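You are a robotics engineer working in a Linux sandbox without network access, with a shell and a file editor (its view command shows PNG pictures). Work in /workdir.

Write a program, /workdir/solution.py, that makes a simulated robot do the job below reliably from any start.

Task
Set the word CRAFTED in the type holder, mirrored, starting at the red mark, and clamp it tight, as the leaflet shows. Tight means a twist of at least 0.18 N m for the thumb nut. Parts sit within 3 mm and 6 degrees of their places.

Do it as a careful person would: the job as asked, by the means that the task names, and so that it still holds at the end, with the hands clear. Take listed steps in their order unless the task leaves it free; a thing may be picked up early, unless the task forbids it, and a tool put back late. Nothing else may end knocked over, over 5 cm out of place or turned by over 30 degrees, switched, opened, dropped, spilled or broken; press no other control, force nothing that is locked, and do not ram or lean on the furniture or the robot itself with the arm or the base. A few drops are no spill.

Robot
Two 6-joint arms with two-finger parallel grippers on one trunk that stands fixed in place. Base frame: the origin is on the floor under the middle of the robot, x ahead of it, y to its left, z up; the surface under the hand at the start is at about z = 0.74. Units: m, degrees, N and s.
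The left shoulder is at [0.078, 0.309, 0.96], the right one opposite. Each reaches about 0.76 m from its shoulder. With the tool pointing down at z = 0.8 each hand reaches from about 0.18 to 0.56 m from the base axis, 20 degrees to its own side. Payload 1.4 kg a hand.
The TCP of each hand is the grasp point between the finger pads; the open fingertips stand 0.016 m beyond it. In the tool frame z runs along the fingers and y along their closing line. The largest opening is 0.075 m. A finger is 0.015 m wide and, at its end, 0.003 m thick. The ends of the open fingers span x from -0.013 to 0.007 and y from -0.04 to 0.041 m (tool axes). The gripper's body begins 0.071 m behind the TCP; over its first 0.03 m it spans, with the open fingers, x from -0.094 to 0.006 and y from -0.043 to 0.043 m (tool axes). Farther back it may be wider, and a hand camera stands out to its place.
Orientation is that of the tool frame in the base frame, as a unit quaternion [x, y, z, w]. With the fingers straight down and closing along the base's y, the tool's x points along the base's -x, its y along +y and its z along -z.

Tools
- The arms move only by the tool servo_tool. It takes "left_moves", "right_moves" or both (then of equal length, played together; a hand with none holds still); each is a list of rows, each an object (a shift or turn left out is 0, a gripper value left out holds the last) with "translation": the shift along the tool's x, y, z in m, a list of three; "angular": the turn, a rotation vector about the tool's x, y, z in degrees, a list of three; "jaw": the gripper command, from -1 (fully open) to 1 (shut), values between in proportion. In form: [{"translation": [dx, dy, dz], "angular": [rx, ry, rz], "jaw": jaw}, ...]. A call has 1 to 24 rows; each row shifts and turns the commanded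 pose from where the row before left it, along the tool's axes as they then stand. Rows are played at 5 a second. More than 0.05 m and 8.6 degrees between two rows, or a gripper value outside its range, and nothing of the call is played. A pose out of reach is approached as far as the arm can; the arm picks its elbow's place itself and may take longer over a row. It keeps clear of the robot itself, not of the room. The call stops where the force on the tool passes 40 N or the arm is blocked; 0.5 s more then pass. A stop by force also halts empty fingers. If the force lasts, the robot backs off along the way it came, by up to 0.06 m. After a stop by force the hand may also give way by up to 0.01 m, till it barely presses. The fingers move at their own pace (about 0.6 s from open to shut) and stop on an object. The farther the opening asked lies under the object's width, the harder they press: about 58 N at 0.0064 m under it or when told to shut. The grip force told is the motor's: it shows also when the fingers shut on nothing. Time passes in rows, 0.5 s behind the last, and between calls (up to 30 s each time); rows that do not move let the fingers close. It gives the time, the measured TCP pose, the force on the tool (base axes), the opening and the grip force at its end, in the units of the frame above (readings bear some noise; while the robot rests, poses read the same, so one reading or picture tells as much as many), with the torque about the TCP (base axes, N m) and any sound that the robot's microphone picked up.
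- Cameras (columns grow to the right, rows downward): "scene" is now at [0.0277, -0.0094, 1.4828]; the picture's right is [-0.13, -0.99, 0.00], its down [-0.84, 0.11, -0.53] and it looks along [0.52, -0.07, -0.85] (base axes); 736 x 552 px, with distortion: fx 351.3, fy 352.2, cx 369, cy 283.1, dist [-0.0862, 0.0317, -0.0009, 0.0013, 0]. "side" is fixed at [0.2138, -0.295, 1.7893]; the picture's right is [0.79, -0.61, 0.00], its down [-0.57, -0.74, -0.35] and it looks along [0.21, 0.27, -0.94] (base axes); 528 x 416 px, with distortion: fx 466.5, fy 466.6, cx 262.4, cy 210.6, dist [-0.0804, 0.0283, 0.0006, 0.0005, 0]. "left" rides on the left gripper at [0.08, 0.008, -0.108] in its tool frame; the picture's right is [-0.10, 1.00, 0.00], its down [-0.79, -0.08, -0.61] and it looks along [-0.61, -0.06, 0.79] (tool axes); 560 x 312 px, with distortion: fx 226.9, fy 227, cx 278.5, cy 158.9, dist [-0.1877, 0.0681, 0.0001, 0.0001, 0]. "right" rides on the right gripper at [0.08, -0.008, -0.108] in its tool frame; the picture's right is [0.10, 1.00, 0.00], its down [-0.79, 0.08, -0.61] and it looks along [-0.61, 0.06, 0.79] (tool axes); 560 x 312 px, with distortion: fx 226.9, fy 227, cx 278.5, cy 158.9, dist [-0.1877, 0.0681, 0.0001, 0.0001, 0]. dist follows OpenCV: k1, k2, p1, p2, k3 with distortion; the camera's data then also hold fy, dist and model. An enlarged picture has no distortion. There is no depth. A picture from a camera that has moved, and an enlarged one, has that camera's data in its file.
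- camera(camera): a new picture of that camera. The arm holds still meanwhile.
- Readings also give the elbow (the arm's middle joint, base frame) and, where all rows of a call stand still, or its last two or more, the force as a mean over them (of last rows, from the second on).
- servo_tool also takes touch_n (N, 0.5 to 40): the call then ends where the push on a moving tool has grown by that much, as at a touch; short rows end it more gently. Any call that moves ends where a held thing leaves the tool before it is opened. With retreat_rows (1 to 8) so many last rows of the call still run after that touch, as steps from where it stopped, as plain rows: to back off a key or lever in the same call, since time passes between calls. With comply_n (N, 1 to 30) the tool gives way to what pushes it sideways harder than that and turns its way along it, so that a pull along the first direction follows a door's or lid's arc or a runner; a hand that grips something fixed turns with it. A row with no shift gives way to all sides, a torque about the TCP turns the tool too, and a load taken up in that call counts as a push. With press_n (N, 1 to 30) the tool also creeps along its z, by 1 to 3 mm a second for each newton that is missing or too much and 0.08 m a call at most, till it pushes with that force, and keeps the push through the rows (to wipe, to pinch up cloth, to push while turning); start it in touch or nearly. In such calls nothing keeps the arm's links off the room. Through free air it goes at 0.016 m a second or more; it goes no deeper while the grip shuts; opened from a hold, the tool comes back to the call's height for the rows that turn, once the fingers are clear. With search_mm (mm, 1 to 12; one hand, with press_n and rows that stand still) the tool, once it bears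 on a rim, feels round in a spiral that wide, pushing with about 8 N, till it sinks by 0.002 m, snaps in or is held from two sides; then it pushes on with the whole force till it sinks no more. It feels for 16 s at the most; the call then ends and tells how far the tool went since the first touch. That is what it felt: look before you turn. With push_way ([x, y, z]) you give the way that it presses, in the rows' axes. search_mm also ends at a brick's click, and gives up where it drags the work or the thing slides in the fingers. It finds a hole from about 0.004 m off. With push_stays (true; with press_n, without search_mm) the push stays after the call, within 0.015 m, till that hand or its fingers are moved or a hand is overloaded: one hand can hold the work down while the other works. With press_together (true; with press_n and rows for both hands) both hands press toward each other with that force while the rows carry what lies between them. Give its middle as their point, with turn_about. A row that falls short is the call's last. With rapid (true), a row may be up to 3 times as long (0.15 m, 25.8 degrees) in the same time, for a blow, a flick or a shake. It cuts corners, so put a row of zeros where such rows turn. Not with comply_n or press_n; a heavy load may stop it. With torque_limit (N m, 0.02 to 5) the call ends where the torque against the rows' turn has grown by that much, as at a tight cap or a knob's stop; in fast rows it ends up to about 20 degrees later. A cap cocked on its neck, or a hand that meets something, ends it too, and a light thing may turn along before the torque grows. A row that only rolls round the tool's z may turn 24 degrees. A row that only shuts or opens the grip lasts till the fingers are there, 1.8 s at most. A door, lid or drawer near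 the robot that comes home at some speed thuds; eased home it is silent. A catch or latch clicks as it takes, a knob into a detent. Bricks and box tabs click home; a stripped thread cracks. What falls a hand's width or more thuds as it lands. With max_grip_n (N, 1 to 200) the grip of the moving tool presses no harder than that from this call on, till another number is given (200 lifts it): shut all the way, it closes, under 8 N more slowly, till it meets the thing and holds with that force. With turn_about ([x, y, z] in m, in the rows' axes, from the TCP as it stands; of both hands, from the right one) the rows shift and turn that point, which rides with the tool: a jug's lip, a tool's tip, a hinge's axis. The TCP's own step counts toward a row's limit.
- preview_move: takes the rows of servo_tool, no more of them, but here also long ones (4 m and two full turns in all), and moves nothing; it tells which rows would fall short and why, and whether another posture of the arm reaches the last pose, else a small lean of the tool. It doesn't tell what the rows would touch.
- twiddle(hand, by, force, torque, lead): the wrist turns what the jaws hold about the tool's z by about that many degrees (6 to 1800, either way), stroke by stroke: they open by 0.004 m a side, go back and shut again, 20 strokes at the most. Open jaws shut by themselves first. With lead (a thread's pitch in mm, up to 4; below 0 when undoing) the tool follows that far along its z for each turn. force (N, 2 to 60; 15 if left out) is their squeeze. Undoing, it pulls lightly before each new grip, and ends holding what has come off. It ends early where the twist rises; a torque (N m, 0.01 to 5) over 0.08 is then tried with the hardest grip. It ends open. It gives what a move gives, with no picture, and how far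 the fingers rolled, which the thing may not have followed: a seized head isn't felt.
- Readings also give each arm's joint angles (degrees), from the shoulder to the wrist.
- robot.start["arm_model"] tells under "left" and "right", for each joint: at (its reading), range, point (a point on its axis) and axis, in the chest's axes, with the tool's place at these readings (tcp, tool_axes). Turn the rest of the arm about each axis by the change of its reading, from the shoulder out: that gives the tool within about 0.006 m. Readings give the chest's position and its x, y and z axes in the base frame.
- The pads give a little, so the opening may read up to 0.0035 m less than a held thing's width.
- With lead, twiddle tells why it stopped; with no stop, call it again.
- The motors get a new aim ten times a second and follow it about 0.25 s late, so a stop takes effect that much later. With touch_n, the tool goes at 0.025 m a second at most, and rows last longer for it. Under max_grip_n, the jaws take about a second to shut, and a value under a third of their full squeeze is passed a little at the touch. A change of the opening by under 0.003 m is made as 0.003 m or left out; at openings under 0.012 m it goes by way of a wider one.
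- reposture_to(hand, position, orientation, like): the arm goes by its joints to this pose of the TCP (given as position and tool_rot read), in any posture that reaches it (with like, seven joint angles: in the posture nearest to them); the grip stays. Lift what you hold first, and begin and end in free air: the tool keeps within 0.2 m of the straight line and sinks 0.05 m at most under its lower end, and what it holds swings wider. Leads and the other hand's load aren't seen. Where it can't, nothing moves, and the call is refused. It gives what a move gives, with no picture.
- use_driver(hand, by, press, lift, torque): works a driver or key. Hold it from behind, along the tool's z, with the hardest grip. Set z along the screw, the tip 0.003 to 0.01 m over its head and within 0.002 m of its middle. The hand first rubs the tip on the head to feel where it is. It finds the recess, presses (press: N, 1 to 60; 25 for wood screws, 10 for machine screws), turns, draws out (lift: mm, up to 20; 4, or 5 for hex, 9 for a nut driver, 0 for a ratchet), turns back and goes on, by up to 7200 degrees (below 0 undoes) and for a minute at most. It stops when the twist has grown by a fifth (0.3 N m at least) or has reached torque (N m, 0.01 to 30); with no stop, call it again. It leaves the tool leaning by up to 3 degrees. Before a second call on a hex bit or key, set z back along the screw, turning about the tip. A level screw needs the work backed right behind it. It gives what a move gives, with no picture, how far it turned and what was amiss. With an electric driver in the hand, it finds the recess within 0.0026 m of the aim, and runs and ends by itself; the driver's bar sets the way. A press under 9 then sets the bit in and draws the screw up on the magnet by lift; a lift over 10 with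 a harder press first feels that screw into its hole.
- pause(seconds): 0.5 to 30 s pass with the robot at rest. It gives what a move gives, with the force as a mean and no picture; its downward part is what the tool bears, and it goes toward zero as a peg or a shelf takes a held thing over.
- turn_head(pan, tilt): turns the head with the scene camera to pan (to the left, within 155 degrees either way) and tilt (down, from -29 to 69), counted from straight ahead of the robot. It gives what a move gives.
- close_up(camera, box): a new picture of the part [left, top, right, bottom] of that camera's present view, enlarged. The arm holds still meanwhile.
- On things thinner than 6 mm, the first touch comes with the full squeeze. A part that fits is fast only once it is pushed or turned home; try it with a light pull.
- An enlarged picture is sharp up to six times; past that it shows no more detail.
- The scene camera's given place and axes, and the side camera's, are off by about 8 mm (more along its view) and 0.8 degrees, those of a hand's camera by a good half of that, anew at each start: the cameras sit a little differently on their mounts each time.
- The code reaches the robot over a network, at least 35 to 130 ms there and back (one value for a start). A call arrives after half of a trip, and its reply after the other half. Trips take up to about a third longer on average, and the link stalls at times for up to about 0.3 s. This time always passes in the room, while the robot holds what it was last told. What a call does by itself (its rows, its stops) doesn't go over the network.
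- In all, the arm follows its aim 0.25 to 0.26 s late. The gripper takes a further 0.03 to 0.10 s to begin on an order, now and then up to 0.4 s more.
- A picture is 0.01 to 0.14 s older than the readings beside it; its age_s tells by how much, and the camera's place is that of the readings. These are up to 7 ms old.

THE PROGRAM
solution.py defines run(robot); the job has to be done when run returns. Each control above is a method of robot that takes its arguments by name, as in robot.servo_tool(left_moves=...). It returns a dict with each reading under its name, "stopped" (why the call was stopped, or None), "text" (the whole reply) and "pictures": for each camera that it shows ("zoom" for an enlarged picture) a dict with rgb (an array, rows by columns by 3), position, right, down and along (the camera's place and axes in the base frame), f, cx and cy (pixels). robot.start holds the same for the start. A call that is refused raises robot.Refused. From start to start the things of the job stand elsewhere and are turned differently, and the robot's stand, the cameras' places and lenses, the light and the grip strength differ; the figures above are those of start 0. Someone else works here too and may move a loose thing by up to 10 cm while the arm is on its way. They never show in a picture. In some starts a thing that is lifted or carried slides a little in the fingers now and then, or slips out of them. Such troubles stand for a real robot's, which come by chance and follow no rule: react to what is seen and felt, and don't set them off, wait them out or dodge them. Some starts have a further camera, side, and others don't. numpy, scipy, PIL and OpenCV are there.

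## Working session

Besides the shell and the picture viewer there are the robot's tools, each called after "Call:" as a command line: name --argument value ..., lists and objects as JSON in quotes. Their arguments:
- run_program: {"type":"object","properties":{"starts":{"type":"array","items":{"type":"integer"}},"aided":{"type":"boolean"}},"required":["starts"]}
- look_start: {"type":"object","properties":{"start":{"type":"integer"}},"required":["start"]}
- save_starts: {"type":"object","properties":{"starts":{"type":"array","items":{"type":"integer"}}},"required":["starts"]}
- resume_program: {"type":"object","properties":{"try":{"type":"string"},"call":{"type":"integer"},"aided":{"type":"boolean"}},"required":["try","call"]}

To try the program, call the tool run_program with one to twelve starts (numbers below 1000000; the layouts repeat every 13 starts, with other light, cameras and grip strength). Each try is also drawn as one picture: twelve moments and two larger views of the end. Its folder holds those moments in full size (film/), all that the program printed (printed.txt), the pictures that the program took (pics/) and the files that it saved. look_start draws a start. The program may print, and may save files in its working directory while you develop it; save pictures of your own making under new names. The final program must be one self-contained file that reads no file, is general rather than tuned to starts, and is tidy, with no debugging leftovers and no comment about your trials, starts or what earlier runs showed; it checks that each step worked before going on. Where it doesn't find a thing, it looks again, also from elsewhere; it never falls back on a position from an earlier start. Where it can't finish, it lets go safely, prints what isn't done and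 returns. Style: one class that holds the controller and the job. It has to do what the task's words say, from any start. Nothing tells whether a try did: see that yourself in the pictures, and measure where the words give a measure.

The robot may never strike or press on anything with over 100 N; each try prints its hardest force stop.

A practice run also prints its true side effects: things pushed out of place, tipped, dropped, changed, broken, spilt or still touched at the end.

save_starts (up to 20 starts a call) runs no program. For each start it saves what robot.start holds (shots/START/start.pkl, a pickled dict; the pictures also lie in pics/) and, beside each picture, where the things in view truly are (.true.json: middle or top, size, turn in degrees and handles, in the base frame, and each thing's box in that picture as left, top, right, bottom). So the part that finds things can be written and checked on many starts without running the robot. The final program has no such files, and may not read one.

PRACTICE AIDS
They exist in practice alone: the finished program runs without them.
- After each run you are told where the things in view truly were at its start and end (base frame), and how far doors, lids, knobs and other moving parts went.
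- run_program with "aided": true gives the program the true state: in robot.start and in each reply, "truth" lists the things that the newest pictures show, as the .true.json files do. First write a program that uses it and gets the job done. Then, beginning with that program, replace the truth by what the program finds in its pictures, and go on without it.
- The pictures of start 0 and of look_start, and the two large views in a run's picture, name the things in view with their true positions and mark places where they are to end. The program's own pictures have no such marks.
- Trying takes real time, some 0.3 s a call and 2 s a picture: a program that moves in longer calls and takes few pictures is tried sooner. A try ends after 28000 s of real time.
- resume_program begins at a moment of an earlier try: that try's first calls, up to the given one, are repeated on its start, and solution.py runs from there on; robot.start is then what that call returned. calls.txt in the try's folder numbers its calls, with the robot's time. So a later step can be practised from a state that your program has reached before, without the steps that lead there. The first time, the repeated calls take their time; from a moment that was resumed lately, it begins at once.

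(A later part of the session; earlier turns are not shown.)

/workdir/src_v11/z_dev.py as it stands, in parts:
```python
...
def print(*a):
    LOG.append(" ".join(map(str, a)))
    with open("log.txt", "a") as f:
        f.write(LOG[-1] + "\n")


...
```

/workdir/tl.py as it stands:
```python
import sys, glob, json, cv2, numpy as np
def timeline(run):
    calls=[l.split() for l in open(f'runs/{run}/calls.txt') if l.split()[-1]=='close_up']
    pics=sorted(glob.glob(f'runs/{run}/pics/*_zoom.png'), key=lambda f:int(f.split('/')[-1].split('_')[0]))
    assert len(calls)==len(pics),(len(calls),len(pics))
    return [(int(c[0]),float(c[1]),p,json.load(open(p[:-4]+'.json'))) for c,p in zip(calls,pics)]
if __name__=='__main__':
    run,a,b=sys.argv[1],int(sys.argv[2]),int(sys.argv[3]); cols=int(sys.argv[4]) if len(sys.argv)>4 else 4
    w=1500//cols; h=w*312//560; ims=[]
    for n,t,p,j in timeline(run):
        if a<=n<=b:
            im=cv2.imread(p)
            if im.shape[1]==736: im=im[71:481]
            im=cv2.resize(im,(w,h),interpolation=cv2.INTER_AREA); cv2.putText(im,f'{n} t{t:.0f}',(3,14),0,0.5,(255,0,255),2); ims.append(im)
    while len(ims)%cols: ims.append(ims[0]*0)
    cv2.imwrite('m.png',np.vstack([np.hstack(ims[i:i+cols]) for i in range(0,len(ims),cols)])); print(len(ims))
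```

Call:
run_program --starts '[142,143,144,145,146,147,148,149,150,151,152,153]'

```text
start 142: the program ran to its end; ended at 1988 s after 1027 calls; force stops 0; side effects: none; picture: runs/074_start142/film.png
truly, at the start (base frame, m): type holder middle [0.505, -0.083, 0.758], turned -91.0 degrees; brass letter c middle [0.538, 0.257, 0.761], turned 75.0 degrees; brass letter r middle [0.699, 0.245, 0.755], turned -3.0 degrees; brass letter a middle [0.498, 0.07, 0.761], turned 109.0 degrees; brass letter f middle [0.64, -0.01, 0.755], turned -89.0 degrees; brass letter t middle [0.533, 0.105, 0.761], turned 92.0 degrees; brass letter e middle [0.474, 0.26, 0.761], turned 80.0 degrees; brass letter d middle [0.691, 0.203, 0.755], turned 6.0 degrees; blank spacer middle [0.416, -0.138, 0.752], turned 15.0 degrees; clamp plate middle [0.571, -0.348, 0.756], turned -85.0 degrees; thumb nut middle [0.501, -0.349, 0.751], turned 95.0 degrees; thumb nut middle [0.458, -0.382, 0.749], turned 155.0 degrees; yellow duster middle [0.541, 0.434, 0.75], its own corners [[0.682, 0.357, 0.741], [0.617, 0.542, 0.741], [0.438, 0.536, 0.743], [0.431, 0.359, 0.741]], 58% lying open; clamp plate board middle [0.536, -0.351, 0.747], turned -85.0 degrees; brass letter p middle [0.477, 0.164, 0.761], turned 92.0 degrees; brass letter g middle [0.529, 0.167, 0.761], turned -91.0 degrees
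truly, at the end (base frame, m): type holder middle [0.505, -0.084, 0.758], turned -91.0 degrees; brass letter c middle [0.505, -0.134, 0.765], turned -91.0 degrees; brass letter r middle [0.505, -0.12, 0.765], turned -91.0 degrees; brass letter a middle [0.506, -0.103, 0.765], turned -91.0 degrees; brass letter f middle [0.506, -0.089, 0.765], turned -91.0 degrees; brass letter t middle [0.506, -0.076, 0.765], turned -91.0 degrees; brass letter e middle [0.506, -0.062, 0.765], turned -91.0 degrees; brass letter d middle [0.506, -0.048, 0.765], turned -91.0 degrees; blank spacer middle [0.507, -0.034, 0.762], turned 90.0 degrees; clamp plate middle [0.506, -0.083, 0.764], turned 89.0 degrees; thumb nut middle [0.504, -0.181, 0.771], turned -8.0 degrees; thumb nut middle [0.507, 0.013, 0.771], turned 106.0 degrees; yellow duster middle [0.541, 0.434, 0.75], its own corners [[0.682, 0.357, 0.741], [0.617, 0.542, 0.741], [0.438, 0.536, 0.743], [0.431, 0.359, 0.741]], 58% lying open; clamp plate board middle [0.539, -0.351, 0.747], turned -85.0 degrees; brass letter p middle [0.477, 0.164, 0.761], turned 92.0 degrees

start 143: the program ran to its end; ended at 1953 s after 981 calls; force stops 0; side effects: none; picture: runs/074_start143/film.png
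truly, at the start (base frame, m): type holder middle [0.501, -0.076, 0.758], turned -95.0 degrees; brass letter c middle [0.577, 0.231, 0.761], turned -21.0 degrees; brass letter r middle [0.648, 0.182, 0.755], turned -161.0 degrees; brass letter a middle [0.408, 0.007, 0.755], turned 15.0 degrees; brass letter f middle [0.655, 0.124, 0.755], turned 46.0 degrees; brass letter t middle [0.56, 0.11, 0.761], turned 84.0 degrees; brass letter e middle [0.415, 0.222, 0.755], turned -82.0 degrees; brass letter d middle [0.593, 0.165, 0.761], turned -85.0 degrees; blank spacer middle [0.657, -0.394, 0.752], turned -180.0 degrees; clamp plate middle [0.575, -0.335, 0.756], turned -90.0 degrees; thumb nut middle [0.505, -0.33, 0.751], turned 90.0 degrees; thumb nut middle [0.384, -0.284, 0.745], turned -113.0 degrees; yellow duster middle [0.541, 0.434, 0.75], its own corners [[0.682, 0.357, 0.741], [0.617, 0.542, 0.741], [0.438, 0.536, 0.743], [0.431, 0.359, 0.741]], 58% lying open; brass letter p middle [0.487, 0.165, 0.761], turned 88.0 degrees; clamp plate board middle [0.54, -0.335, 0.747], turned -90.0 degrees; brass letter g middle [0.54, 0.165, 0.761], turned -95.0 degrees
truly, at the end (base frame, m): type holder middle [0.501, -0.076, 0.758], turned -95.0 degrees; brass letter c middle [0.497, -0.127, 0.765], turned -95.0 degrees; brass letter r middle [0.498, -0.112, 0.765], turned -95.0 degrees; brass letter a middle [0.5, -0.096, 0.765], turned -95.0 degrees; brass letter f middle [0.501, -0.081, 0.765], turned -95.0 degrees; brass letter t middle [0.502, -0.068, 0.765], turned -95.0 degrees; brass letter e middle [0.503, -0.055, 0.765], turned -95.0 degrees; brass letter d middle [0.505, -0.041, 0.765], turned -95.0 degrees; blank spacer middle [0.506, -0.025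, 0.763], turned -94.0 degrees; clamp plate middle [0.501, -0.077, 0.764], turned 84.0 degrees; thumb nut middle [0.511, 0.02, 0.771], turned 36.0 degrees; thumb nut middle [0.493, -0.173, 0.771], turned 143.0 degrees; yellow duster middle [0.541, 0.434, 0.75], its own corners [[0.682, 0.357, 0.741], [0.617, 0.542, 0.741], [0.438, 0.536, 0.743], [0.431, 0.359, 0.741]], 58% lying open; clamp plate board middle [0.541, -0.335, 0.747], turned -90.0 degrees; brass letter p middle [0.487, 0.165, 0.761], turned 88.0 degrees

start 144: the program ran to its end; ended at 2213 s after 1085 calls; force stops 0; side effects: none; picture: runs/074_start144/film.png
truly, at the start (base frame, m): type holder middle [0.515, -0.08, 0.758], turned -90.0 degrees; brass letter c middle [0.551, 0.249, 0.761], turned -28.0 degrees; brass letter r middle [0.746, 0.23, 0.755], turned 95.0 degrees; brass letter a middle [0.39, 0.152, 0.755], turned 16.0 degrees; brass letter f middle [0.588, 0.027, 0.755], turned -92.0 degrees; brass letter t middle [0.506, 0.111, 0.761], turned 32.0 degrees; brass letter e middle [0.472, 0.274, 0.761], turned -179.0 degrees; brass letter d middle [0.676, 0.186, 0.755], turned -99.0 degrees; blank spacer middle [0.393, -0.243, 0.752], turned 161.0 degrees; clamp plate middle [0.574, -0.335, 0.756], turned -90.0 degrees; thumb nut middle [0.504, -0.329, 0.751], turned 90.0 degrees; thumb nut middle [0.286, -0.336, 0.745], turned -81.0 degrees; yellow duster middle [0.541, 0.434, 0.75], its own corners [[0.682, 0.357, 0.741], [0.616, 0.542, 0.741], [0.437, 0.536, 0.743], [0.431, 0.36, 0.741]], 58% lying open; clamp plate board middle [0.539, -0.335, 0.747], turned -90.0 degrees; brass letter p middle [0.482, 0.187, 0.761], turned 92.0 degrees; brass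 letter g middle [0.535, 0.189, 0.761], turned -91.0 degrees
truly, at the end (base frame, m): type holder middle [0.515, -0.08, 0.758], turned -90.0 degrees; brass letter c middle [0.516, -0.131, 0.765], turned -90.0 degrees; brass letter r middle [0.516, -0.116, 0.765], turned -90.0 degrees; brass letter a middle [0.516, -0.1, 0.765], turned -90.0 degrees; brass letter f middle [0.516, -0.085, 0.765], turned -90.0 degrees; brass letter t middle [0.516, -0.072, 0.765], turned -90.0 degrees; brass letter e middle [0.516, -0.059, 0.765], turned -90.0 degrees; brass letter d middle [0.516, -0.044, 0.765], turned -90.0 degrees; blank spacer middle [0.516, -0.03, 0.762], turned -90.0 degrees; clamp plate middle [0.517, -0.08, 0.764], turned 90.0 degrees; thumb nut middle [0.516, -0.177, 0.771], turned -10.0 degrees; thumb nut middle [0.516, 0.017, 0.771], turned -125.0 degrees; yellow duster middle [0.541, 0.434, 0.75], its own corners [[0.682, 0.357, 0.741], [0.616, 0.542, 0.741], [0.437, 0.536, 0.743], [0.431, 0.36, 0.741]], 58% lying open; clamp plate board middle [0.539, -0.335, 0.747], turned -90.0 degrees; brass letter p middle [0.483, 0.187, 0.761], turned 92.0 degrees; brass letter g middle [0.535, 0.189, 0.761], turned -91.0 degrees
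Looking again, as the left arm doesn't reach that far.
Looking again, as the right arm stopped in row 5 (right hand): the held thing left the tool; the commanded pose is now the measured one.

start 145: the program ran to its end; ended at 1635 s after 718 calls; force stops 0; side effects: none; picture: runs/074_start145/film.png
truly, at the start (base frame, m): type holder middle [0.503, 0.021, 0.758], turned -91.0 degrees; brass letter c middle [0.519, 0.34, 0.761], turned -93.0 degrees; brass letter r middle [0.691, 0.289, 0.755], turned -115.0 degrees; brass letter a middle [0.404, 0.225, 0.748], turned -109.0 degrees; brass letter f middle [0.563, 0.14, 0.755], turned 61.0 degrees; brass letter t middle [0.498, 0.18, 0.761], turned -8.0 degrees; brass letter e middle [0.485, 0.327, 0.761], turned 22.0 degrees; brass letter d middle [0.573, 0.21, 0.761], turned 172.0 degrees; blank spacer middle [0.566, -0.086, 0.752], turned -63.0 degrees; clamp plate middle [0.575, -0.235, 0.756], turned -90.0 degrees; thumb nut middle [0.505, -0.23, 0.751], turned 90.0 degrees; thumb nut middle [0.43, -0.024, 0.745], turned 42.0 degrees; brass letter p middle [0.459, 0.285, 0.761], turned 81.0 degrees; brass letter g middle [0.512, 0.278, 0.761], turned -102.0 degrees; letter board middle [0.512, 0.278, 0.743], turned -97.0 degrees; clamp plate board middle [0.54, -0.235, 0.747], turned -90.0 degrees
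truly, at the end (base frame, m): type holder middle [0.503, 0.021, 0.758], turned -91.0 degrees; brass letter c middle [0.503, -0.03, 0.765], turned -91.0 degrees; brass letter r middle [0.503, -0.015, 0.765], turned -90.0 degrees; brass letter a middle [0.235, -0.222, 0.755], turned -59.0 degrees; brass letter f middle [0.563, 0.14, 0.755], turned 61.0 degrees; brass letter t middle [0.38, 0.08, 0.755], turned 44.0 degrees; brass letter e middle [0.485, 0.326, 0.761], turned 23.0 degrees; brass letter d middle [0.573, 0.21, 0.761], turned 172.0 degrees; blank spacer middle [0.566, -0.086, 0.752], turned -63.0 degrees; clamp plate middle [0.575, -0.235, 0.756], turned -90.0 degrees; thumb nut middle [0.505, -0.23, 0.751], turned 90.0 degrees; thumb nut middle [0.43, -0.024, 0.745], turned 42.0 degrees; brass letter p middle [0.459, 0.284, 0.761], turned 81.0 degrees; yellow duster middle [0.541, 0.534, 0.75], its own corners [[0.682, 0.457, 0.741], [0.616, 0.642, 0.741], [0.437, 0.636, 0.743], [0.431, 0.46, 0.741]], 58% lying open; brass letter g middle [0.512, 0.277, 0.761], turned -101.0 degrees; letter board middle [0.512, 0.277, 0.743], turned -97.0 degrees
Looking again, as the right arm stopped in row 6 (right hand): the held thing left the tool; the commanded pose is now the measured one.
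Looking again, as something stops the hand above the brass.
Looking again, as no hand can get at the brass.
Looking again, as the brass isn't between the fingers.
Looking again, as the left arm stopped in row 7 (left hand): the held thing left the tool; the commanded pose is now the measured one.
Looking again, as no hand can get at the brass.
Looking again, as the brass isn't where it was.
Looking again, as the A is not to be seen.
Looking again, as something stops the hand above the brass.
Looking again, as the brass isn't where it was.
Looking again, as something stops the hand above the brass.
Looking again, as no hand can get at the brass.
Not done: set the A, set the F, set the T, set the E, set the D, set the spacer, put the plate on, put a nut on, put a nut on, tighten a nut, tighten a nut, tighten a nut

start 146: the program ran to its end; ended at 1926 s after 1000 calls; force stops 0; side effects: none; picture: runs/074_start146/film.png
truly, at the start (base frame, m): type holder middle [0.524, -0.179, 0.758], turned -91.0 degrees; brass letter c middle [0.523, 0.205, 0.749], turned 2.0 degrees; brass letter r middle [0.738, 0.117, 0.755], turned 106.0 degrees; brass letter a middle [0.413, -0.091, 0.755], turned 79.0 degrees; brass letter f middle [0.562, 0.016, 0.761], turned -119.0 degrees; brass letter t middle [0.534, -0.028, 0.761], turned -14.0 degrees; brass letter e middle [0.485, 0.095, 0.761], turned -120.0 degrees; brass letter d middle [0.587, 0.056, 0.761], turned 4.0 degrees; blank spacer middle [0.399, -0.138, 0.752], turned 95.0 degrees; clamp plate middle [0.575, -0.436, 0.756], turned -89.0 degrees; thumb nut middle [0.505, -0.432, 0.751], turned 91.0 degrees; thumb nut middle [0.416, -0.527, 0.745], turned 121.0 degrees; yellow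 duster middle [0.541, 0.334, 0.75], its own corners [[0.682, 0.257, 0.741], [0.617, 0.442, 0.741], [0.438, 0.436, 0.743], [0.431, 0.259, 0.741]], 58% lying open; clamp plate board middle [0.54, -0.437, 0.747], turned -89.0 degrees; brass letter p middle [0.487, 0.065, 0.761], turned 89.0 degrees
truly, at the end (base frame, m): type holder middle [0.523, -0.179, 0.758], turned -91.0 degrees; brass letter c middle [0.523, -0.23, 0.765], turned -91.0 degrees; brass letter r middle [0.523, -0.215, 0.765], turned -91.0 degrees; brass letter a middle [0.524, -0.199, 0.765], turned -91.0 degrees; brass letter f middle [0.525, -0.184, 0.765], turned -91.0 degrees; brass letter t middle [0.525, -0.171, 0.765], turned -91.0 degrees; brass letter e middle [0.525, -0.158, 0.765], turned -91.0 degrees; brass letter d middle [0.526, -0.143, 0.765], turned -91.0 degrees; blank spacer middle [0.526, -0.129, 0.763], turned 89.0 degrees; clamp plate middle [0.524, -0.179, 0.764], turned 88.0 degrees; thumb nut middle [0.522, -0.276, 0.771], turned 1.0 degrees; thumb nut middle [0.527, -0.082, 0.771], turned 23.0 degrees; clamp plate board middle [0.542, -0.439, 0.747], turned -89.0 degrees; yellow duster middle [0.541, 0.334, 0.75], its own corners [[0.682, 0.257, 0.741], [0.617, 0.442, 0.741], [0.438, 0.436, 0.743], [0.431, 0.259, 0.741]], 58% lying open
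Looking again, as the R reads as something else from close by.
Looking again, as the spacer doesn't go into the slot.

start 147: the program ran to its end; ended at 2277 s after 1153 calls; force stops 0; side effects: none; picture: runs/074_start147/film.png
truly, at the start (base frame, m): type holder middle [0.491, -0.081, 0.758], turned -81.0 degrees; brass letter c middle [0.542, 0.257, 0.761], turned 5.0 degrees; brass letter r middle [0.611, 0.257, 0.761], turned 131.0 degrees; brass letter a middle [0.412, 0.043, 0.755], turned 125.0 degrees; brass letter f middle [0.603, -0.04, 0.755], turned -104.0 degrees; brass letter t middle [0.531, 0.102, 0.761], turned 159.0 degrees; brass letter e middle [0.419, 0.133, 0.755], turned -124.0 degrees; brass letter d middle [0.653, 0.156, 0.748], turned 146.0 degrees; blank spacer middle [0.707, -0.307, 0.752], turned 170.0 degrees; clamp plate middle [0.575, -0.365, 0.756], turned -99.0 degrees; thumb nut middle [0.507, -0.349, 0.751], turned 81.0 degrees; thumb nut middle [0.414, -0.254, 0.745], turned 33.0 degrees; yellow duster middle [0.541, 0.434, 0.75], its own corners [[0.682, 0.357, 0.741], [0.617, 0.542, 0.741], [0.438, 0.536, 0.743], [0.431, 0.359, 0.741]], 58% lying open; clamp plate board middle [0.541, -0.36, 0.747], turned -99.0 degrees; brass letter p middle [0.499, 0.157, 0.761], turned 92.0 degrees; brass letter g middle [0.552, 0.16, 0.761], turned -91.0 degrees
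truly, at the end (base frame, m): type holder middle [0.491, -0.081, 0.758], turned -81.0 degrees; brass letter c middle [0.499, -0.131, 0.765], turned -81.0 degrees; brass letter r middle [0.497, -0.116, 0.765], turned -81.0 degrees; brass letter a middle [0.494, -0.1, 0.765], turned -81.0 degrees; brass letter f middle [0.492, -0.086, 0.765], turned -81.0 degrees; brass letter t middle [0.49, -0.073, 0.765], turned -81.0 degrees; brass letter e middle [0.488, -0.06, 0.765], turned -81.0 degrees; brass letter d middle [0.486, -0.046, 0.765], turned -81.0 degrees; blank spacer middle [0.484, -0.031, 0.763], turned -81.0 degrees; clamp plate middle [0.491, -0.081, 0.764], turned -81.0 degrees; thumb nut middle [0.477, 0.015, 0.771], turned -13.0 degrees; thumb nut middle [0.507, -0.177, 0.771], turned -57.0 degrees; yellow duster middle [0.541, 0.434, 0.75], its own corners [[0.682, 0.357, 0.741], [0.617, 0.542, 0.741], [0.438, 0.536, 0.743], [0.431, 0.359, 0.741]], 58% lying open; clamp plate board middle [0.54, -0.359, 0.747], turned -99.0 degrees
Looking again, as the right arm stopped in row 5 (right hand): the held thing left the tool; the commanded pose is now the measured one.

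start 148: the program ran to its end; ended at 2333 s after 1158 calls; force stops 0; side effects: none; picture: runs/074_start148/film.png
truly, at the start (base frame, m): type holder middle [0.512, -0.127, 0.758], turned -93.0 degrees; brass letter c middle [0.569, 0.169, 0.761], turned 167.0 degrees; brass letter r middle [0.648, 0.185, 0.755], turned 142.0 degrees; brass letter a middle [0.421, -0.073, 0.755], turned -94.0 degrees; brass letter f middle [0.598, 0.062, 0.761], turned -22.0 degrees; brass letter t middle [0.541, 0.028, 0.761], turned -80.0 degrees; brass letter e middle [0.437, 0.169, 0.746], turned -5.0 degrees; brass letter d middle [0.65, 0.005, 0.755], turned 57.0 degrees; blank spacer middle [0.712, -0.459, 0.752], turned 90.0 degrees; clamp plate middle [0.572, -0.387, 0.756], turned -89.0 degrees; thumb nut middle [0.502, -0.383, 0.751], turned 91.0 degrees; thumb nut middle [0.439, -0.204, 0.745], turned 155.0 degrees; yellow duster middle [0.541, 0.384, 0.75], its own corners [[0.682, 0.307, 0.741], [0.617, 0.492, 0.741], [0.438, 0.486, 0.743], [0.431, 0.309, 0.741]], 58% lying open; clamp plate board middle [0.537, -0.387, 0.747], turned -89.0 degrees; brass letter p middle [0.479, 0.116, 0.761], turned 87.0 degrees; brass letter g middle [0.532, 0.115, 0.761], turned -96.0 degrees
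truly, at the end (base frame, m): type holder middle [0.513, -0.127, 0.758], turned -93.0 degrees; brass letter c middle [0.511, -0.178, 0.765], turned -93.0 degrees; brass letter r middle [0.512, -0.163, 0.765], turned -93.0 degrees; brass letter a middle [0.513, -0.147, 0.765], turned -93.0 degrees; brass letter f middle [0.514, -0.133, 0.765], turned -93.0 degrees; brass letter t middle [0.515, -0.12, 0.765], turned -93.0 degrees; brass letter e middle [0.515, -0.106, 0.765], turned -93.0 degrees; brass letter d middle [0.516, -0.092, 0.765], turned -93.0 degrees; blank spacer middle [0.517, -0.078, 0.762], turned -93.0 degrees; clamp plate middle [0.514, -0.127, 0.764], turned 87.0 degrees; thumb nut middle [0.519, -0.031, 0.771], turned -10.0 degrees; thumb nut middle [0.509, -0.224, 0.771], turned 48.0 degrees; clamp plate board middle [0.54, -0.388, 0.747], turned -89.0 degrees; yellow duster middle [0.541, 0.384, 0.75], its own corners [[0.682, 0.307, 0.741], [0.617, 0.492, 0.741], [0.438, 0.486, 0.743], [0.431, 0.309, 0.741]], 58% lying open
Looking again, as the fingers don't get to the brass.
Looking again, as something stops the hand above the brass.

start 149: the program ran to its end; ended at 2509 s after 1119 calls; force stops 0; side effects: none; picture: runs/074_start149/film.png
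truly, at the start (base frame, m): type holder middle [0.519, -0.082, 0.758], turned -92.0 degrees; brass letter c middle [0.563, 0.3, 0.761], turned 112.0 degrees; brass letter r middle [0.661, 0.253, 0.755], turned -94.0 degrees; brass letter a middle [0.474, 0.161, 0.761], turned 75.0 degrees; brass letter f middle [0.66, 0.039, 0.755], turned -86.0 degrees; brass letter t middle [0.514, 0.072, 0.747], turned -155.0 degrees; brass letter e middle [0.475, 0.239, 0.761], turned -8.0 degrees; brass letter d middle [0.727, 0.156, 0.755], turned 89.0 degrees; blank spacer middle [0.647, -0.258, 0.752], turned -128.0 degrees; clamp plate middle [0.575, -0.335, 0.756], turned -90.0 degrees; thumb nut middle [0.505, -0.33, 0.751], turned 90.0 degrees; thumb nut middle [0.448, -0.133, 0.745], turned 18.0 degrees; clamp plate board middle [0.54, -0.335, 0.747], turned -90.0 degrees; yellow duster middle [0.541, 0.434, 0.75], its own corners [[0.682, 0.357, 0.741], [0.617, 0.542, 0.741], [0.438, 0.536, 0.743], [0.431, 0.359, 0.741]], 58% lying open; brass letter p middle [0.493, 0.195, 0.761], turned 93.0 degrees; brass letter g middle [0.546, 0.199, 0.761], turned -90.0 degrees
truly, at the end (base frame, m): type holder middle [0.519, -0.082, 0.758], turned -92.0 degrees; brass letter c middle [0.518, -0.133, 0.765], turned -92.0 degrees; brass letter r middle [0.519, -0.118, 0.765], turned -92.0 degrees; brass letter a middle [0.52, -0.102, 0.765], turned -92.0 degrees; brass letter f middle [0.52, -0.087, 0.765], turned -92.0 degrees; brass letter t middle [0.521, -0.074, 0.765], turned -92.0 degrees; brass letter e middle [0.521, -0.061, 0.765], turned -92.0 degrees; brass letter d middle [0.522, -0.046, 0.765], turned -92.0 degrees; blank spacer middle [0.522, -0.033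, 0.762], turned -92.0 degrees; clamp plate middle [0.52, -0.082, 0.764], turned 88.0 degrees; thumb nut middle [0.524, 0.015, 0.771], turned 6.0 degrees; thumb nut middle [0.516, -0.179, 0.771], turned -74.0 degrees; yellow duster middle [0.541, 0.434, 0.75], its own corners [[0.682, 0.357, 0.741], [0.617, 0.542, 0.741], [0.438, 0.536, 0.743], [0.431, 0.359, 0.741]], 58% lying open; clamp plate board middle [0.54, -0.335, 0.747], turned -90.0 degrees; brass letter p middle [0.494, 0.195, 0.761], turned 93.0 degrees
Looking again, as the grip on the nut is wrong.

start 150: the program ran to its end; ended at 2178 s after 1046 calls; force stops 0; side effects: none; picture: runs/074_start150/film.png
truly, at the start (base frame, m): type holder middle [0.515, -0.08, 0.758], turned -90.0 degrees; brass letter c middle [0.528, 0.25, 0.761], turned -97.0 degrees; brass letter r middle [0.655, 0.206, 0.755], turned -101.0 degrees; brass letter a middle [0.437, 0.161, 0.761], turned -122.0 degrees; brass letter f middle [0.651, 0.059, 0.755], turned 175.0 degrees; brass letter t middle [0.514, 0.057, 0.749], turned -174.0 degrees; brass letter e middle [0.476, 0.261, 0.761], turned -106.0 degrees; brass letter d middle [0.719, 0.174, 0.755], turned 164.0 degrees; blank spacer middle [0.668, -0.253, 0.752], turned -176.0 degrees; clamp plate middle [0.572, -0.346, 0.756], turned -92.0 degrees; thumb nut middle [0.502, -0.339, 0.751], turned 88.0 degrees; thumb nut middle [0.412, -0.198, 0.745], turned -27.0 degrees; yellow duster middle [0.541, 0.434, 0.75], its own corners [[0.682, 0.357, 0.741], [0.616, 0.542, 0.741], [0.437, 0.536, 0.743], [0.431, 0.36, 0.741]], 58% lying open; clamp plate board middle [0.537, -0.345, 0.747], turned -92.0 degrees; brass letter p middle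 [0.464, 0.2, 0.761], turned 77.0 degrees; brass letter g middle [0.515, 0.189, 0.761], turned -106.0 degrees
truly, at the end (base frame, m): type holder middle [0.515, -0.08, 0.758], turned -90.0 degrees; brass letter c middle [0.516, -0.131, 0.765], turned -90.0 degrees; brass letter r middle [0.516, -0.116, 0.765], turned -90.0 degrees; brass letter a middle [0.516, -0.1, 0.765], turned -90.0 degrees; brass letter f middle [0.516, -0.085, 0.765], turned -90.0 degrees; brass letter t middle [0.516, -0.072, 0.765], turned -90.0 degrees; brass letter e middle [0.516, -0.059, 0.765], turned -90.0 degrees; brass letter d middle [0.516, -0.044, 0.765], turned -90.0 degrees; blank spacer middle [0.516, -0.03, 0.762], turned -89.0 degrees; clamp plate middle [0.515, -0.08, 0.764], turned 90.0 degrees; thumb nut middle [0.516, 0.017, 0.771], turned 34.0 degrees; thumb nut middle [0.516, -0.177, 0.771], turned -124.0 degrees; yellow duster middle [0.541, 0.434, 0.75], its own corners [[0.682, 0.357, 0.741], [0.616, 0.542, 0.741], [0.437, 0.536, 0.743], [0.431, 0.36, 0.741]], 58% lying open; clamp plate board middle [0.537, -0.345, 0.747], turned -92.0 degrees; brass letter p middle [0.464, 0.2, 0.761], turned 77.0 degrees
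Looking again, as the R isn't where it was.

start 151: the program ran to its end; ended at 2062 s after 1070 calls; force stops 0; side effects: none; picture: runs/074_start151/film.png
truly, at the start (base frame, m): type holder middle [0.536, 0.023, 0.758], turned -94.0 degrees; brass letter c middle [0.521, 0.315, 0.761], turned -39.0 degrees; brass letter r middle [0.654, 0.285, 0.748], turned -173.0 degrees; brass letter a middle [0.422, 0.146, 0.755], turned 36.0 degrees; brass letter f middle [0.6, 0.166, 0.761], turned -113.0 degrees; brass letter t middle [0.54, 0.203, 0.761], turned 89.0 degrees; brass letter e middle [0.403, 0.274, 0.755], turned -11.0 degrees; brass letter d middle [0.603, 0.241, 0.761], turned -1.0 degrees; blank spacer middle [0.45, -0.101, 0.752], turned -166.0 degrees; clamp plate middle [0.574, -0.257, 0.756], turned -85.0 degrees; thumb nut middle [0.504, -0.258, 0.751], turned 95.0 degrees; thumb nut middle [0.365, -0.126, 0.745], turned -15.0 degrees; clamp plate board middle [0.539, -0.26, 0.747], turned -85.0 degrees; yellow duster middle [0.541, 0.534, 0.75], its own corners [[0.682, 0.457, 0.741], [0.617, 0.642, 0.741], [0.438, 0.636, 0.743], [0.431, 0.459, 0.741]], 58% lying open; brass letter p middle [0.487, 0.265, 0.761], turned 89.0 degrees; brass letter g middle [0.54, 0.265, 0.761], turned -94.0 degrees
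truly, at the end (base frame, m): type holder middle [0.535, 0.023, 0.758], turned -94.0 degrees; brass letter c middle [0.533, -0.028, 0.765], turned -94.0 degrees; brass letter r middle [0.534, -0.013, 0.765], turned -94.0 degrees; brass letter a middle [0.535, 0.003, 0.765], turned -94.0 degrees; brass letter f middle [0.536, 0.018, 0.765], turned -94.0 degrees; brass letter t middle [0.537, 0.031, 0.765], turned -94.0 degrees; brass letter e middle [0.537, 0.044, 0.765], turned -94.0 degrees; brass letter d middle [0.538, 0.058, 0.765], turned -94.0 degrees; blank spacer middle [0.54, 0.072, 0.762], turned 87.0 degrees; clamp plate middle [0.536, 0.022, 0.764], turned -94.0 degrees; thumb nut middle [0.543, 0.12, 0.771], turned 52.0 degrees; thumb nut middle [0.53, -0.074, 0.771], turned -105.0 degrees; brass letter p middle [0.487, 0.265, 0.761], turned 89.0 degrees; yellow duster middle [0.541, 0.534, 0.75], its own corners [[0.682, 0.457, 0.741], [0.617, 0.642, 0.741], [0.438, 0.636, 0.743], [0.431, 0.459, 0.741]], 58% lying open; brass letter g middle [0.54, 0.265, 0.761], turned -94.0 degrees; letter board middle [0.54, 0.265, 0.743], turned -90.0 degrees

start 152: the program ran to its end; ended at 3999 s after 1665 calls; force stops 0; side effects: none; picture: runs/074_start152/film.png
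truly, at the start (base frame, m): type holder middle [0.54, 0.021, 0.758], turned -95.0 degrees; brass letter c middle [0.56, 0.361, 0.761], turned -160.0 degrees; brass letter r middle [0.587, 0.305, 0.761], turned -1.0 degrees; brass letter a middle [0.433, 0.191, 0.749], turned 103.0 degrees; brass letter f middle [0.657, 0.091, 0.755], turned -5.0 degrees; brass letter t middle [0.558, 0.184, 0.761], turned -137.0 degrees; brass letter e middle [0.383, 0.306, 0.755], turned -84.0 degrees; brass letter d middle [0.597, 0.269, 0.761], turned -85.0 degrees; blank spacer middle [0.428, -0.262, 0.752], turned 44.0 degrees; clamp plate middle [0.576, -0.25, 0.756], turned -89.0 degrees; thumb nut middle [0.506, -0.246, 0.751], turned 91.0 degrees; thumb nut middle [0.337, -0.111, 0.745], turned -145.0 degrees; brass letter p middle [0.491, 0.269, 0.761], turned 89.0 degrees; brass letter g middle [0.544, 0.269, 0.761], turned -94.0 degrees; letter board middle [0.544, 0.269, 0.743], turned -90.0 degrees; clamp plate board middle [0.541, -0.251, 0.747], turned -89.0 degrees
truly, at the end (base frame, m): type holder middle [0.54, 0.021, 0.758], turned -95.0 degrees; brass letter c middle [0.536, -0.03, 0.765], turned -95.0 degrees; brass letter r middle [0.538, -0.015, 0.765], turned -95.0 degrees; brass letter a middle [0.539, 0.001, 0.765], turned -95.0 degrees; brass letter f middle [0.54, 0.015, 0.765], turned -95.0 degrees; brass letter t middle [0.541, 0.029, 0.765], turned -95.0 degrees; brass letter e middle [0.543, 0.042, 0.765], turned -95.0 degrees; brass letter d middle [0.544, 0.056, 0.765], turned -95.0 degrees; blank spacer middle [0.545, 0.071, 0.763], turned 86.0 degrees; clamp plate middle [0.576, -0.25, 0.756], turned -89.0 degrees; thumb nut middle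 [0.506, -0.246, 0.751], turned 91.0 degrees; thumb nut middle [0.337, -0.111, 0.745], turned -145.0 degrees; brass letter p middle [0.491, 0.269, 0.761], turned 89.0 degrees; yellow duster middle [0.541, 0.534, 0.75], its own corners [[0.682, 0.457, 0.741], [0.617, 0.642, 0.741], [0.438, 0.636, 0.743], [0.431, 0.459, 0.741]], 58% lying open; brass letter g middle [0.544, 0.269, 0.761], turned -94.0 degrees; letter board middle [0.544, 0.269, 0.743], turned -90.0 degrees
Looking again, as the right arm stopped in row 15 (right hand): the held thing left the tool; the commanded pose is now the measured one.
Looking again, as the grip on the brass is wrong.
Looking again, as no hand can get at the brass.
Looking again, as no hand can get at the brass.
Looking again, as the A isn't where it was.
Looking again, as the left arm stopped in row 5 (left hand): the held thing left the tool; the commanded pose is now the measured one.
Looking again, as the brass isn't between the fingers.
Looking again, as the spacer isn't where it was.
Looking again, as something stops the hand above the spacer.
Looking again, as the D doesn't go into the slot.
Looking again, as no hand can get at the spacer.
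Looking again, as the spacer isn't where it was.
Not done: set the spacer, put the plate on, put a nut on, put a nut on, tighten a nut, tighten a nut, tighten a nut

start 153: the program ran to its end; ended at 1874 s after 1017 calls; force stops 0; side effects: none; picture: runs/074_start153/film.png
truly, at the start (base frame, m): type holder middle [0.497, -0.175, 0.758], turned -90.0 degrees; brass letter c middle [0.559, 0.162, 0.761], turned 116.0 degrees; brass letter r middle [0.661, 0.156, 0.749], turned -80.0 degrees; brass letter a middle [0.432, 0.029, 0.755], turned 78.0 degrees; brass letter f middle [0.596, -0.149, 0.755], turned -6.0 degrees; brass letter t middle [0.556, -0.013, 0.761], turned -50.0 degrees; brass letter e middle [0.43, 0.157, 0.755], turned 171.0 degrees; brass letter d middle [0.67, 0.041, 0.755], turned 103.0 degrees; blank spacer middle [0.637, -0.295, 0.752], turned -154.0 degrees; clamp plate middle [0.575, -0.435, 0.756], turned -90.0 degrees; thumb nut middle [0.505, -0.43, 0.751], turned 90.0 degrees; thumb nut middle [0.403, -0.258, 0.745], turned -64.0 degrees; yellow duster middle [0.541, 0.334, 0.75], its own corners [[0.682, 0.257, 0.741], [0.617, 0.442, 0.741], [0.438, 0.436, 0.743], [0.431, 0.259, 0.741]], 58% lying open; clamp plate board middle [0.54, -0.435, 0.747], turned -90.0 degrees; brass letter p middle [0.487, 0.065, 0.761], turned 89.0 degrees; brass letter g middle [0.54, 0.065, 0.761], turned -94.0 degrees
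truly, at the end (base frame, m): type holder middle [0.497, -0.175, 0.758], turned -90.0 degrees; brass letter c middle [0.498, -0.226, 0.765], turned -90.0 degrees; brass letter r middle [0.498, -0.211, 0.765], turned -90.0 degrees; brass letter a middle [0.498, -0.195, 0.765], turned -90.0 degrees; brass letter f middle [0.498, -0.18, 0.765], turned -90.0 degrees; brass letter t middle [0.498, -0.167, 0.765], turned -90.0 degrees; brass letter e middle [0.498, -0.154, 0.765], turned -90.0 degrees; brass letter d middle [0.498, -0.139, 0.765], turned -90.0 degrees; blank spacer middle [0.498, -0.126, 0.762], turned -90.0 degrees; clamp plate middle [0.498, -0.175, 0.764], turned 90.0 degrees; thumb nut middle [0.498, -0.078, 0.771], turned -7.0 degrees; thumb nut middle [0.498, -0.272, 0.771], turned -163.0 degrees; clamp plate board middle [0.54, -0.435, 0.747], turned -90.0 degrees; yellow duster middle [0.541, 0.334, 0.75], its own corners [[0.682, 0.257, 0.741], [0.617, 0.442, 0.741], [0.438, 0.436, 0.743], [0.431, 0.259, 0.741]], 58% lying open
```

```bash
cd /workdir && cmp solution.py final_v4.py; cat > tlp.py <<'E'
import sys
from tl import timeline
a,b=int(sys.argv[2]),int(sys.argv[3]); out=[]
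for n,t,p,j in timeline(sys.argv[1]):
    if a<=n<=b:
        if j['position'][2]>1.3:
            if j['f']<600: out.append(f'\n{n}:SURVEY')
        else: out.append(f"{n}({j['position'][0]:.2f},{j['position'][1]:.2f},{j['position'][2]:.2f} f{j['f']:.0f})")
print(' '.join(out))
E
python3 tlp.py 074_start145 130 720
```

```text
136:SURVEY 144(0.43,0.30,0.92 f454) 147(0.38,0.18,0.94 f505) 
154:SURVEY 161(0.33,0.12,0.91 f454) 167(0.30,0.09,0.81 f471) 169(0.31,0.08,0.76 f764) 175(0.32,-0.21,0.95 f650) 
184:SURVEY 193(0.27,-0.08,0.87 f484) 200(0.27,-0.08,0.84 f763) 205(0.27,-0.08,0.84 f762) 211(0.52,0.12,0.89 f767) 212(0.52,0.12,0.89 f405) 214(0.52,0.11,0.86 f404) 217(0.52,0.11,0.86 f404) 
226:SURVEY 233(0.31,0.24,0.92 f454) 236(0.31,0.30,0.89 f492) 238(0.32,0.30,0.85 f768) 243(0.39,-0.02,0.90 f650) 
252:SURVEY 259(0.25,-0.14,0.92 f455) 264(0.33,0.12,1.07 f237) 267(0.38,0.28,1.07 f237) 268(0.38,0.28,1.07 f479) 269(0.38,0.28,1.07 f478) 272(0.35,0.44,1.07 f237) 273(0.35,0.44,1.07 f478) 278(0.33,-0.12,1.07 f237) 279(0.33,-0.12,1.07 f491) 280(0.33,-0.12,1.07 f478) 283(0.38,-0.28,1.07 f237) 284(0.38,-0.28,1.07 f486) 287(0.35,-0.44,1.07 f237) 288(0.35,-0.44,1.07 f479) 293(0.39,0.17,0.92 f454) 296(0.40,0.26,0.92 f456) 299(0.36,0.27,0.92 f454) 302(0.56,0.13,0.82 f440) 305(0.51,0.19,0.86 f446) 
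308:SURVEY 315(0.52,0.15,0.84 f442) 318(0.53,0.13,0.84 f478) 325(0.54,0.10,0.81 f762) 
329:SURVEY 335(0.25,-0.26,0.91 f455) 340(0.35,-0.03,0.82 f473) 344(0.34,-0.03,0.77 f765) 
354:SURVEY 360(0.33,0.12,1.07 f237) 361(0.33,0.12,1.07 f488) 362(0.33,0.12,1.07 f492) 365(0.38,0.28,1.07 f237) 366(0.38,0.28,1.07 f479) 369(0.35,0.44,1.07 f237) 370(0.35,0.44,1.07 f478) 375(0.32,-0.12,1.07 f237) 376(0.32,-0.12,1.07 f494) 377(0.32,-0.12,1.07 f479) 380(0.38,-0.28,1.07 f237) 383(0.35,-0.44,1.07 f237) 384(0.35,-0.44,1.07 f479) 389(0.41,0.10,0.92 f454) 
392:SURVEY 398(0.32,0.12,1.07 f237) 399(0.32,0.12,1.07 f489) 400(0.32,0.12,1.07 f494) 403(0.38,0.28,1.07 f237) 404(0.38,0.28,1.07 f479) 405(0.38,0.28,1.07 f478) 408(0.35,0.44,1.07 f237) 413(0.33,-0.12,1.07 f237) 414(0.33,-0.12,1.07 f491) 415(0.33,-0.12,1.07 f478) 418(0.38,-0.28,1.07 f237) 419(0.38,-0.28,1.07 f479) 422(0.35,-0.44,1.07 f237) 427(0.45,0.25,0.92 f454) 430(0.46,0.35,0.92 f455) 433(0.41,0.35,0.92 f454) 436(0.56,0.25,0.89 f450) 439(0.57,0.25,0.88 f477) 
443:SURVEY 450(0.33,0.12,1.07 f237) 451(0.33,0.12,1.07 f491) 452(0.33,0.12,1.07 f492) 455(0.38,0.28,1.07 f237) 456(0.38,0.28,1.07 f479) 459(0.35,0.44,1.07 f237) 464(0.33,-0.12,1.07 f237) 465(0.33,-0.12,1.07 f489) 468(0.38,-0.28,1.07 f237) 471(0.35,-0.44,1.07 f237) 472(0.35,-0.44,1.07 f479) 477(0.40,0.12,0.92 f454) 480(0.34,0.49,0.92 f454) 485(0.55,-0.14,0.81 f440) 490(0.50,0.14,0.87 f446) 493(0.41,0.21,0.92 f455) 496(0.36,0.22,0.92 f454) 501(0.38,-0.32,0.92 f455) 506(0.50,0.50,0.93 f454) 509(0.36,0.38,0.92 f455) 
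512:SURVEY 518(0.33,0.12,1.07 f237) 519(0.33,0.12,1.07 f486) 520(0.33,0.12,1.07 f493) 523(0.38,0.28,1.07 f237) 524(0.38,0.28,1.07 f479) 525(0.38,0.28,1.07 f478) 528(0.35,0.44,1.07 f237) 533(0.33,-0.12,1.07 f237) 534(0.33,-0.12,1.07 f494) 535(0.33,-0.12,1.07 f479) 538(0.38,-0.28,1.07 f237) 539(0.38,-0.28,1.07 f479) 542(0.35,-0.44,1.07 f237) 543(0.35,-0.44,1.07 f479) 548(0.46,0.07,0.92 f455) 551(0.47,0.07,0.89 f485) 
557:SURVEY 564(0.33,0.12,1.07 f237) 565(0.33,0.12,1.07 f492) 566(0.33,0.12,1.07 f486) 569(0.38,0.28,1.07 f237) 570(0.38,0.28,1.07 f480) 571(0.38,0.28,1.07 f493) 574(0.35,0.44,1.07 f237) 579(0.33,-0.12,1.07 f237) 580(0.33,-0.12,1.07 f491) 581(0.33,-0.12,1.07 f479) 584(0.38,-0.28,1.07 f237) 585(0.38,-0.28,1.07 f479) 588(0.35,-0.44,1.07 f237) 593(0.50,0.26,0.92 f455) 596(0.47,0.07,0.91 f494) 
599:SURVEY 606(0.56,0.24,0.92 f452) 609(0.52,0.26,0.89 f482) 
616:SURVEY 622(0.43,0.24,0.91 f454) 625(0.36,0.21,0.80 f475) 627(0.36,0.21,0.78 f760) 630(0.36,0.23,0.77 f759) 632(0.36,0.23,0.76 f761) 638(0.38,0.06,0.94 f651) 
647:SURVEY 654(0.32,0.15,0.91 f452) 657(0.38,0.05,0.94 f505) 664(0.38,0.05,0.90 f762) 666(0.39,0.05,0.90 f761) 672(0.27,-0.01,0.84 f649) 
682:SURVEY 690(0.33,0.12,1.07 f237) 691(0.33,0.12,1.07 f520) 694(0.38,0.28,1.07 f237) 695(0.38,0.28,1.07 f484) 698(0.35,0.44,1.07 f237) 703(0.33,-0.12,1.07 f237) 704(0.33,-0.12,1.07 f489) 707(0.38,-0.28,1.07 f237) 708(0.38,-0.28,1.07 f482) 711(0.35,-0.44,1.07 f237) 716(0.40,0.35,0.92 f454)
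```

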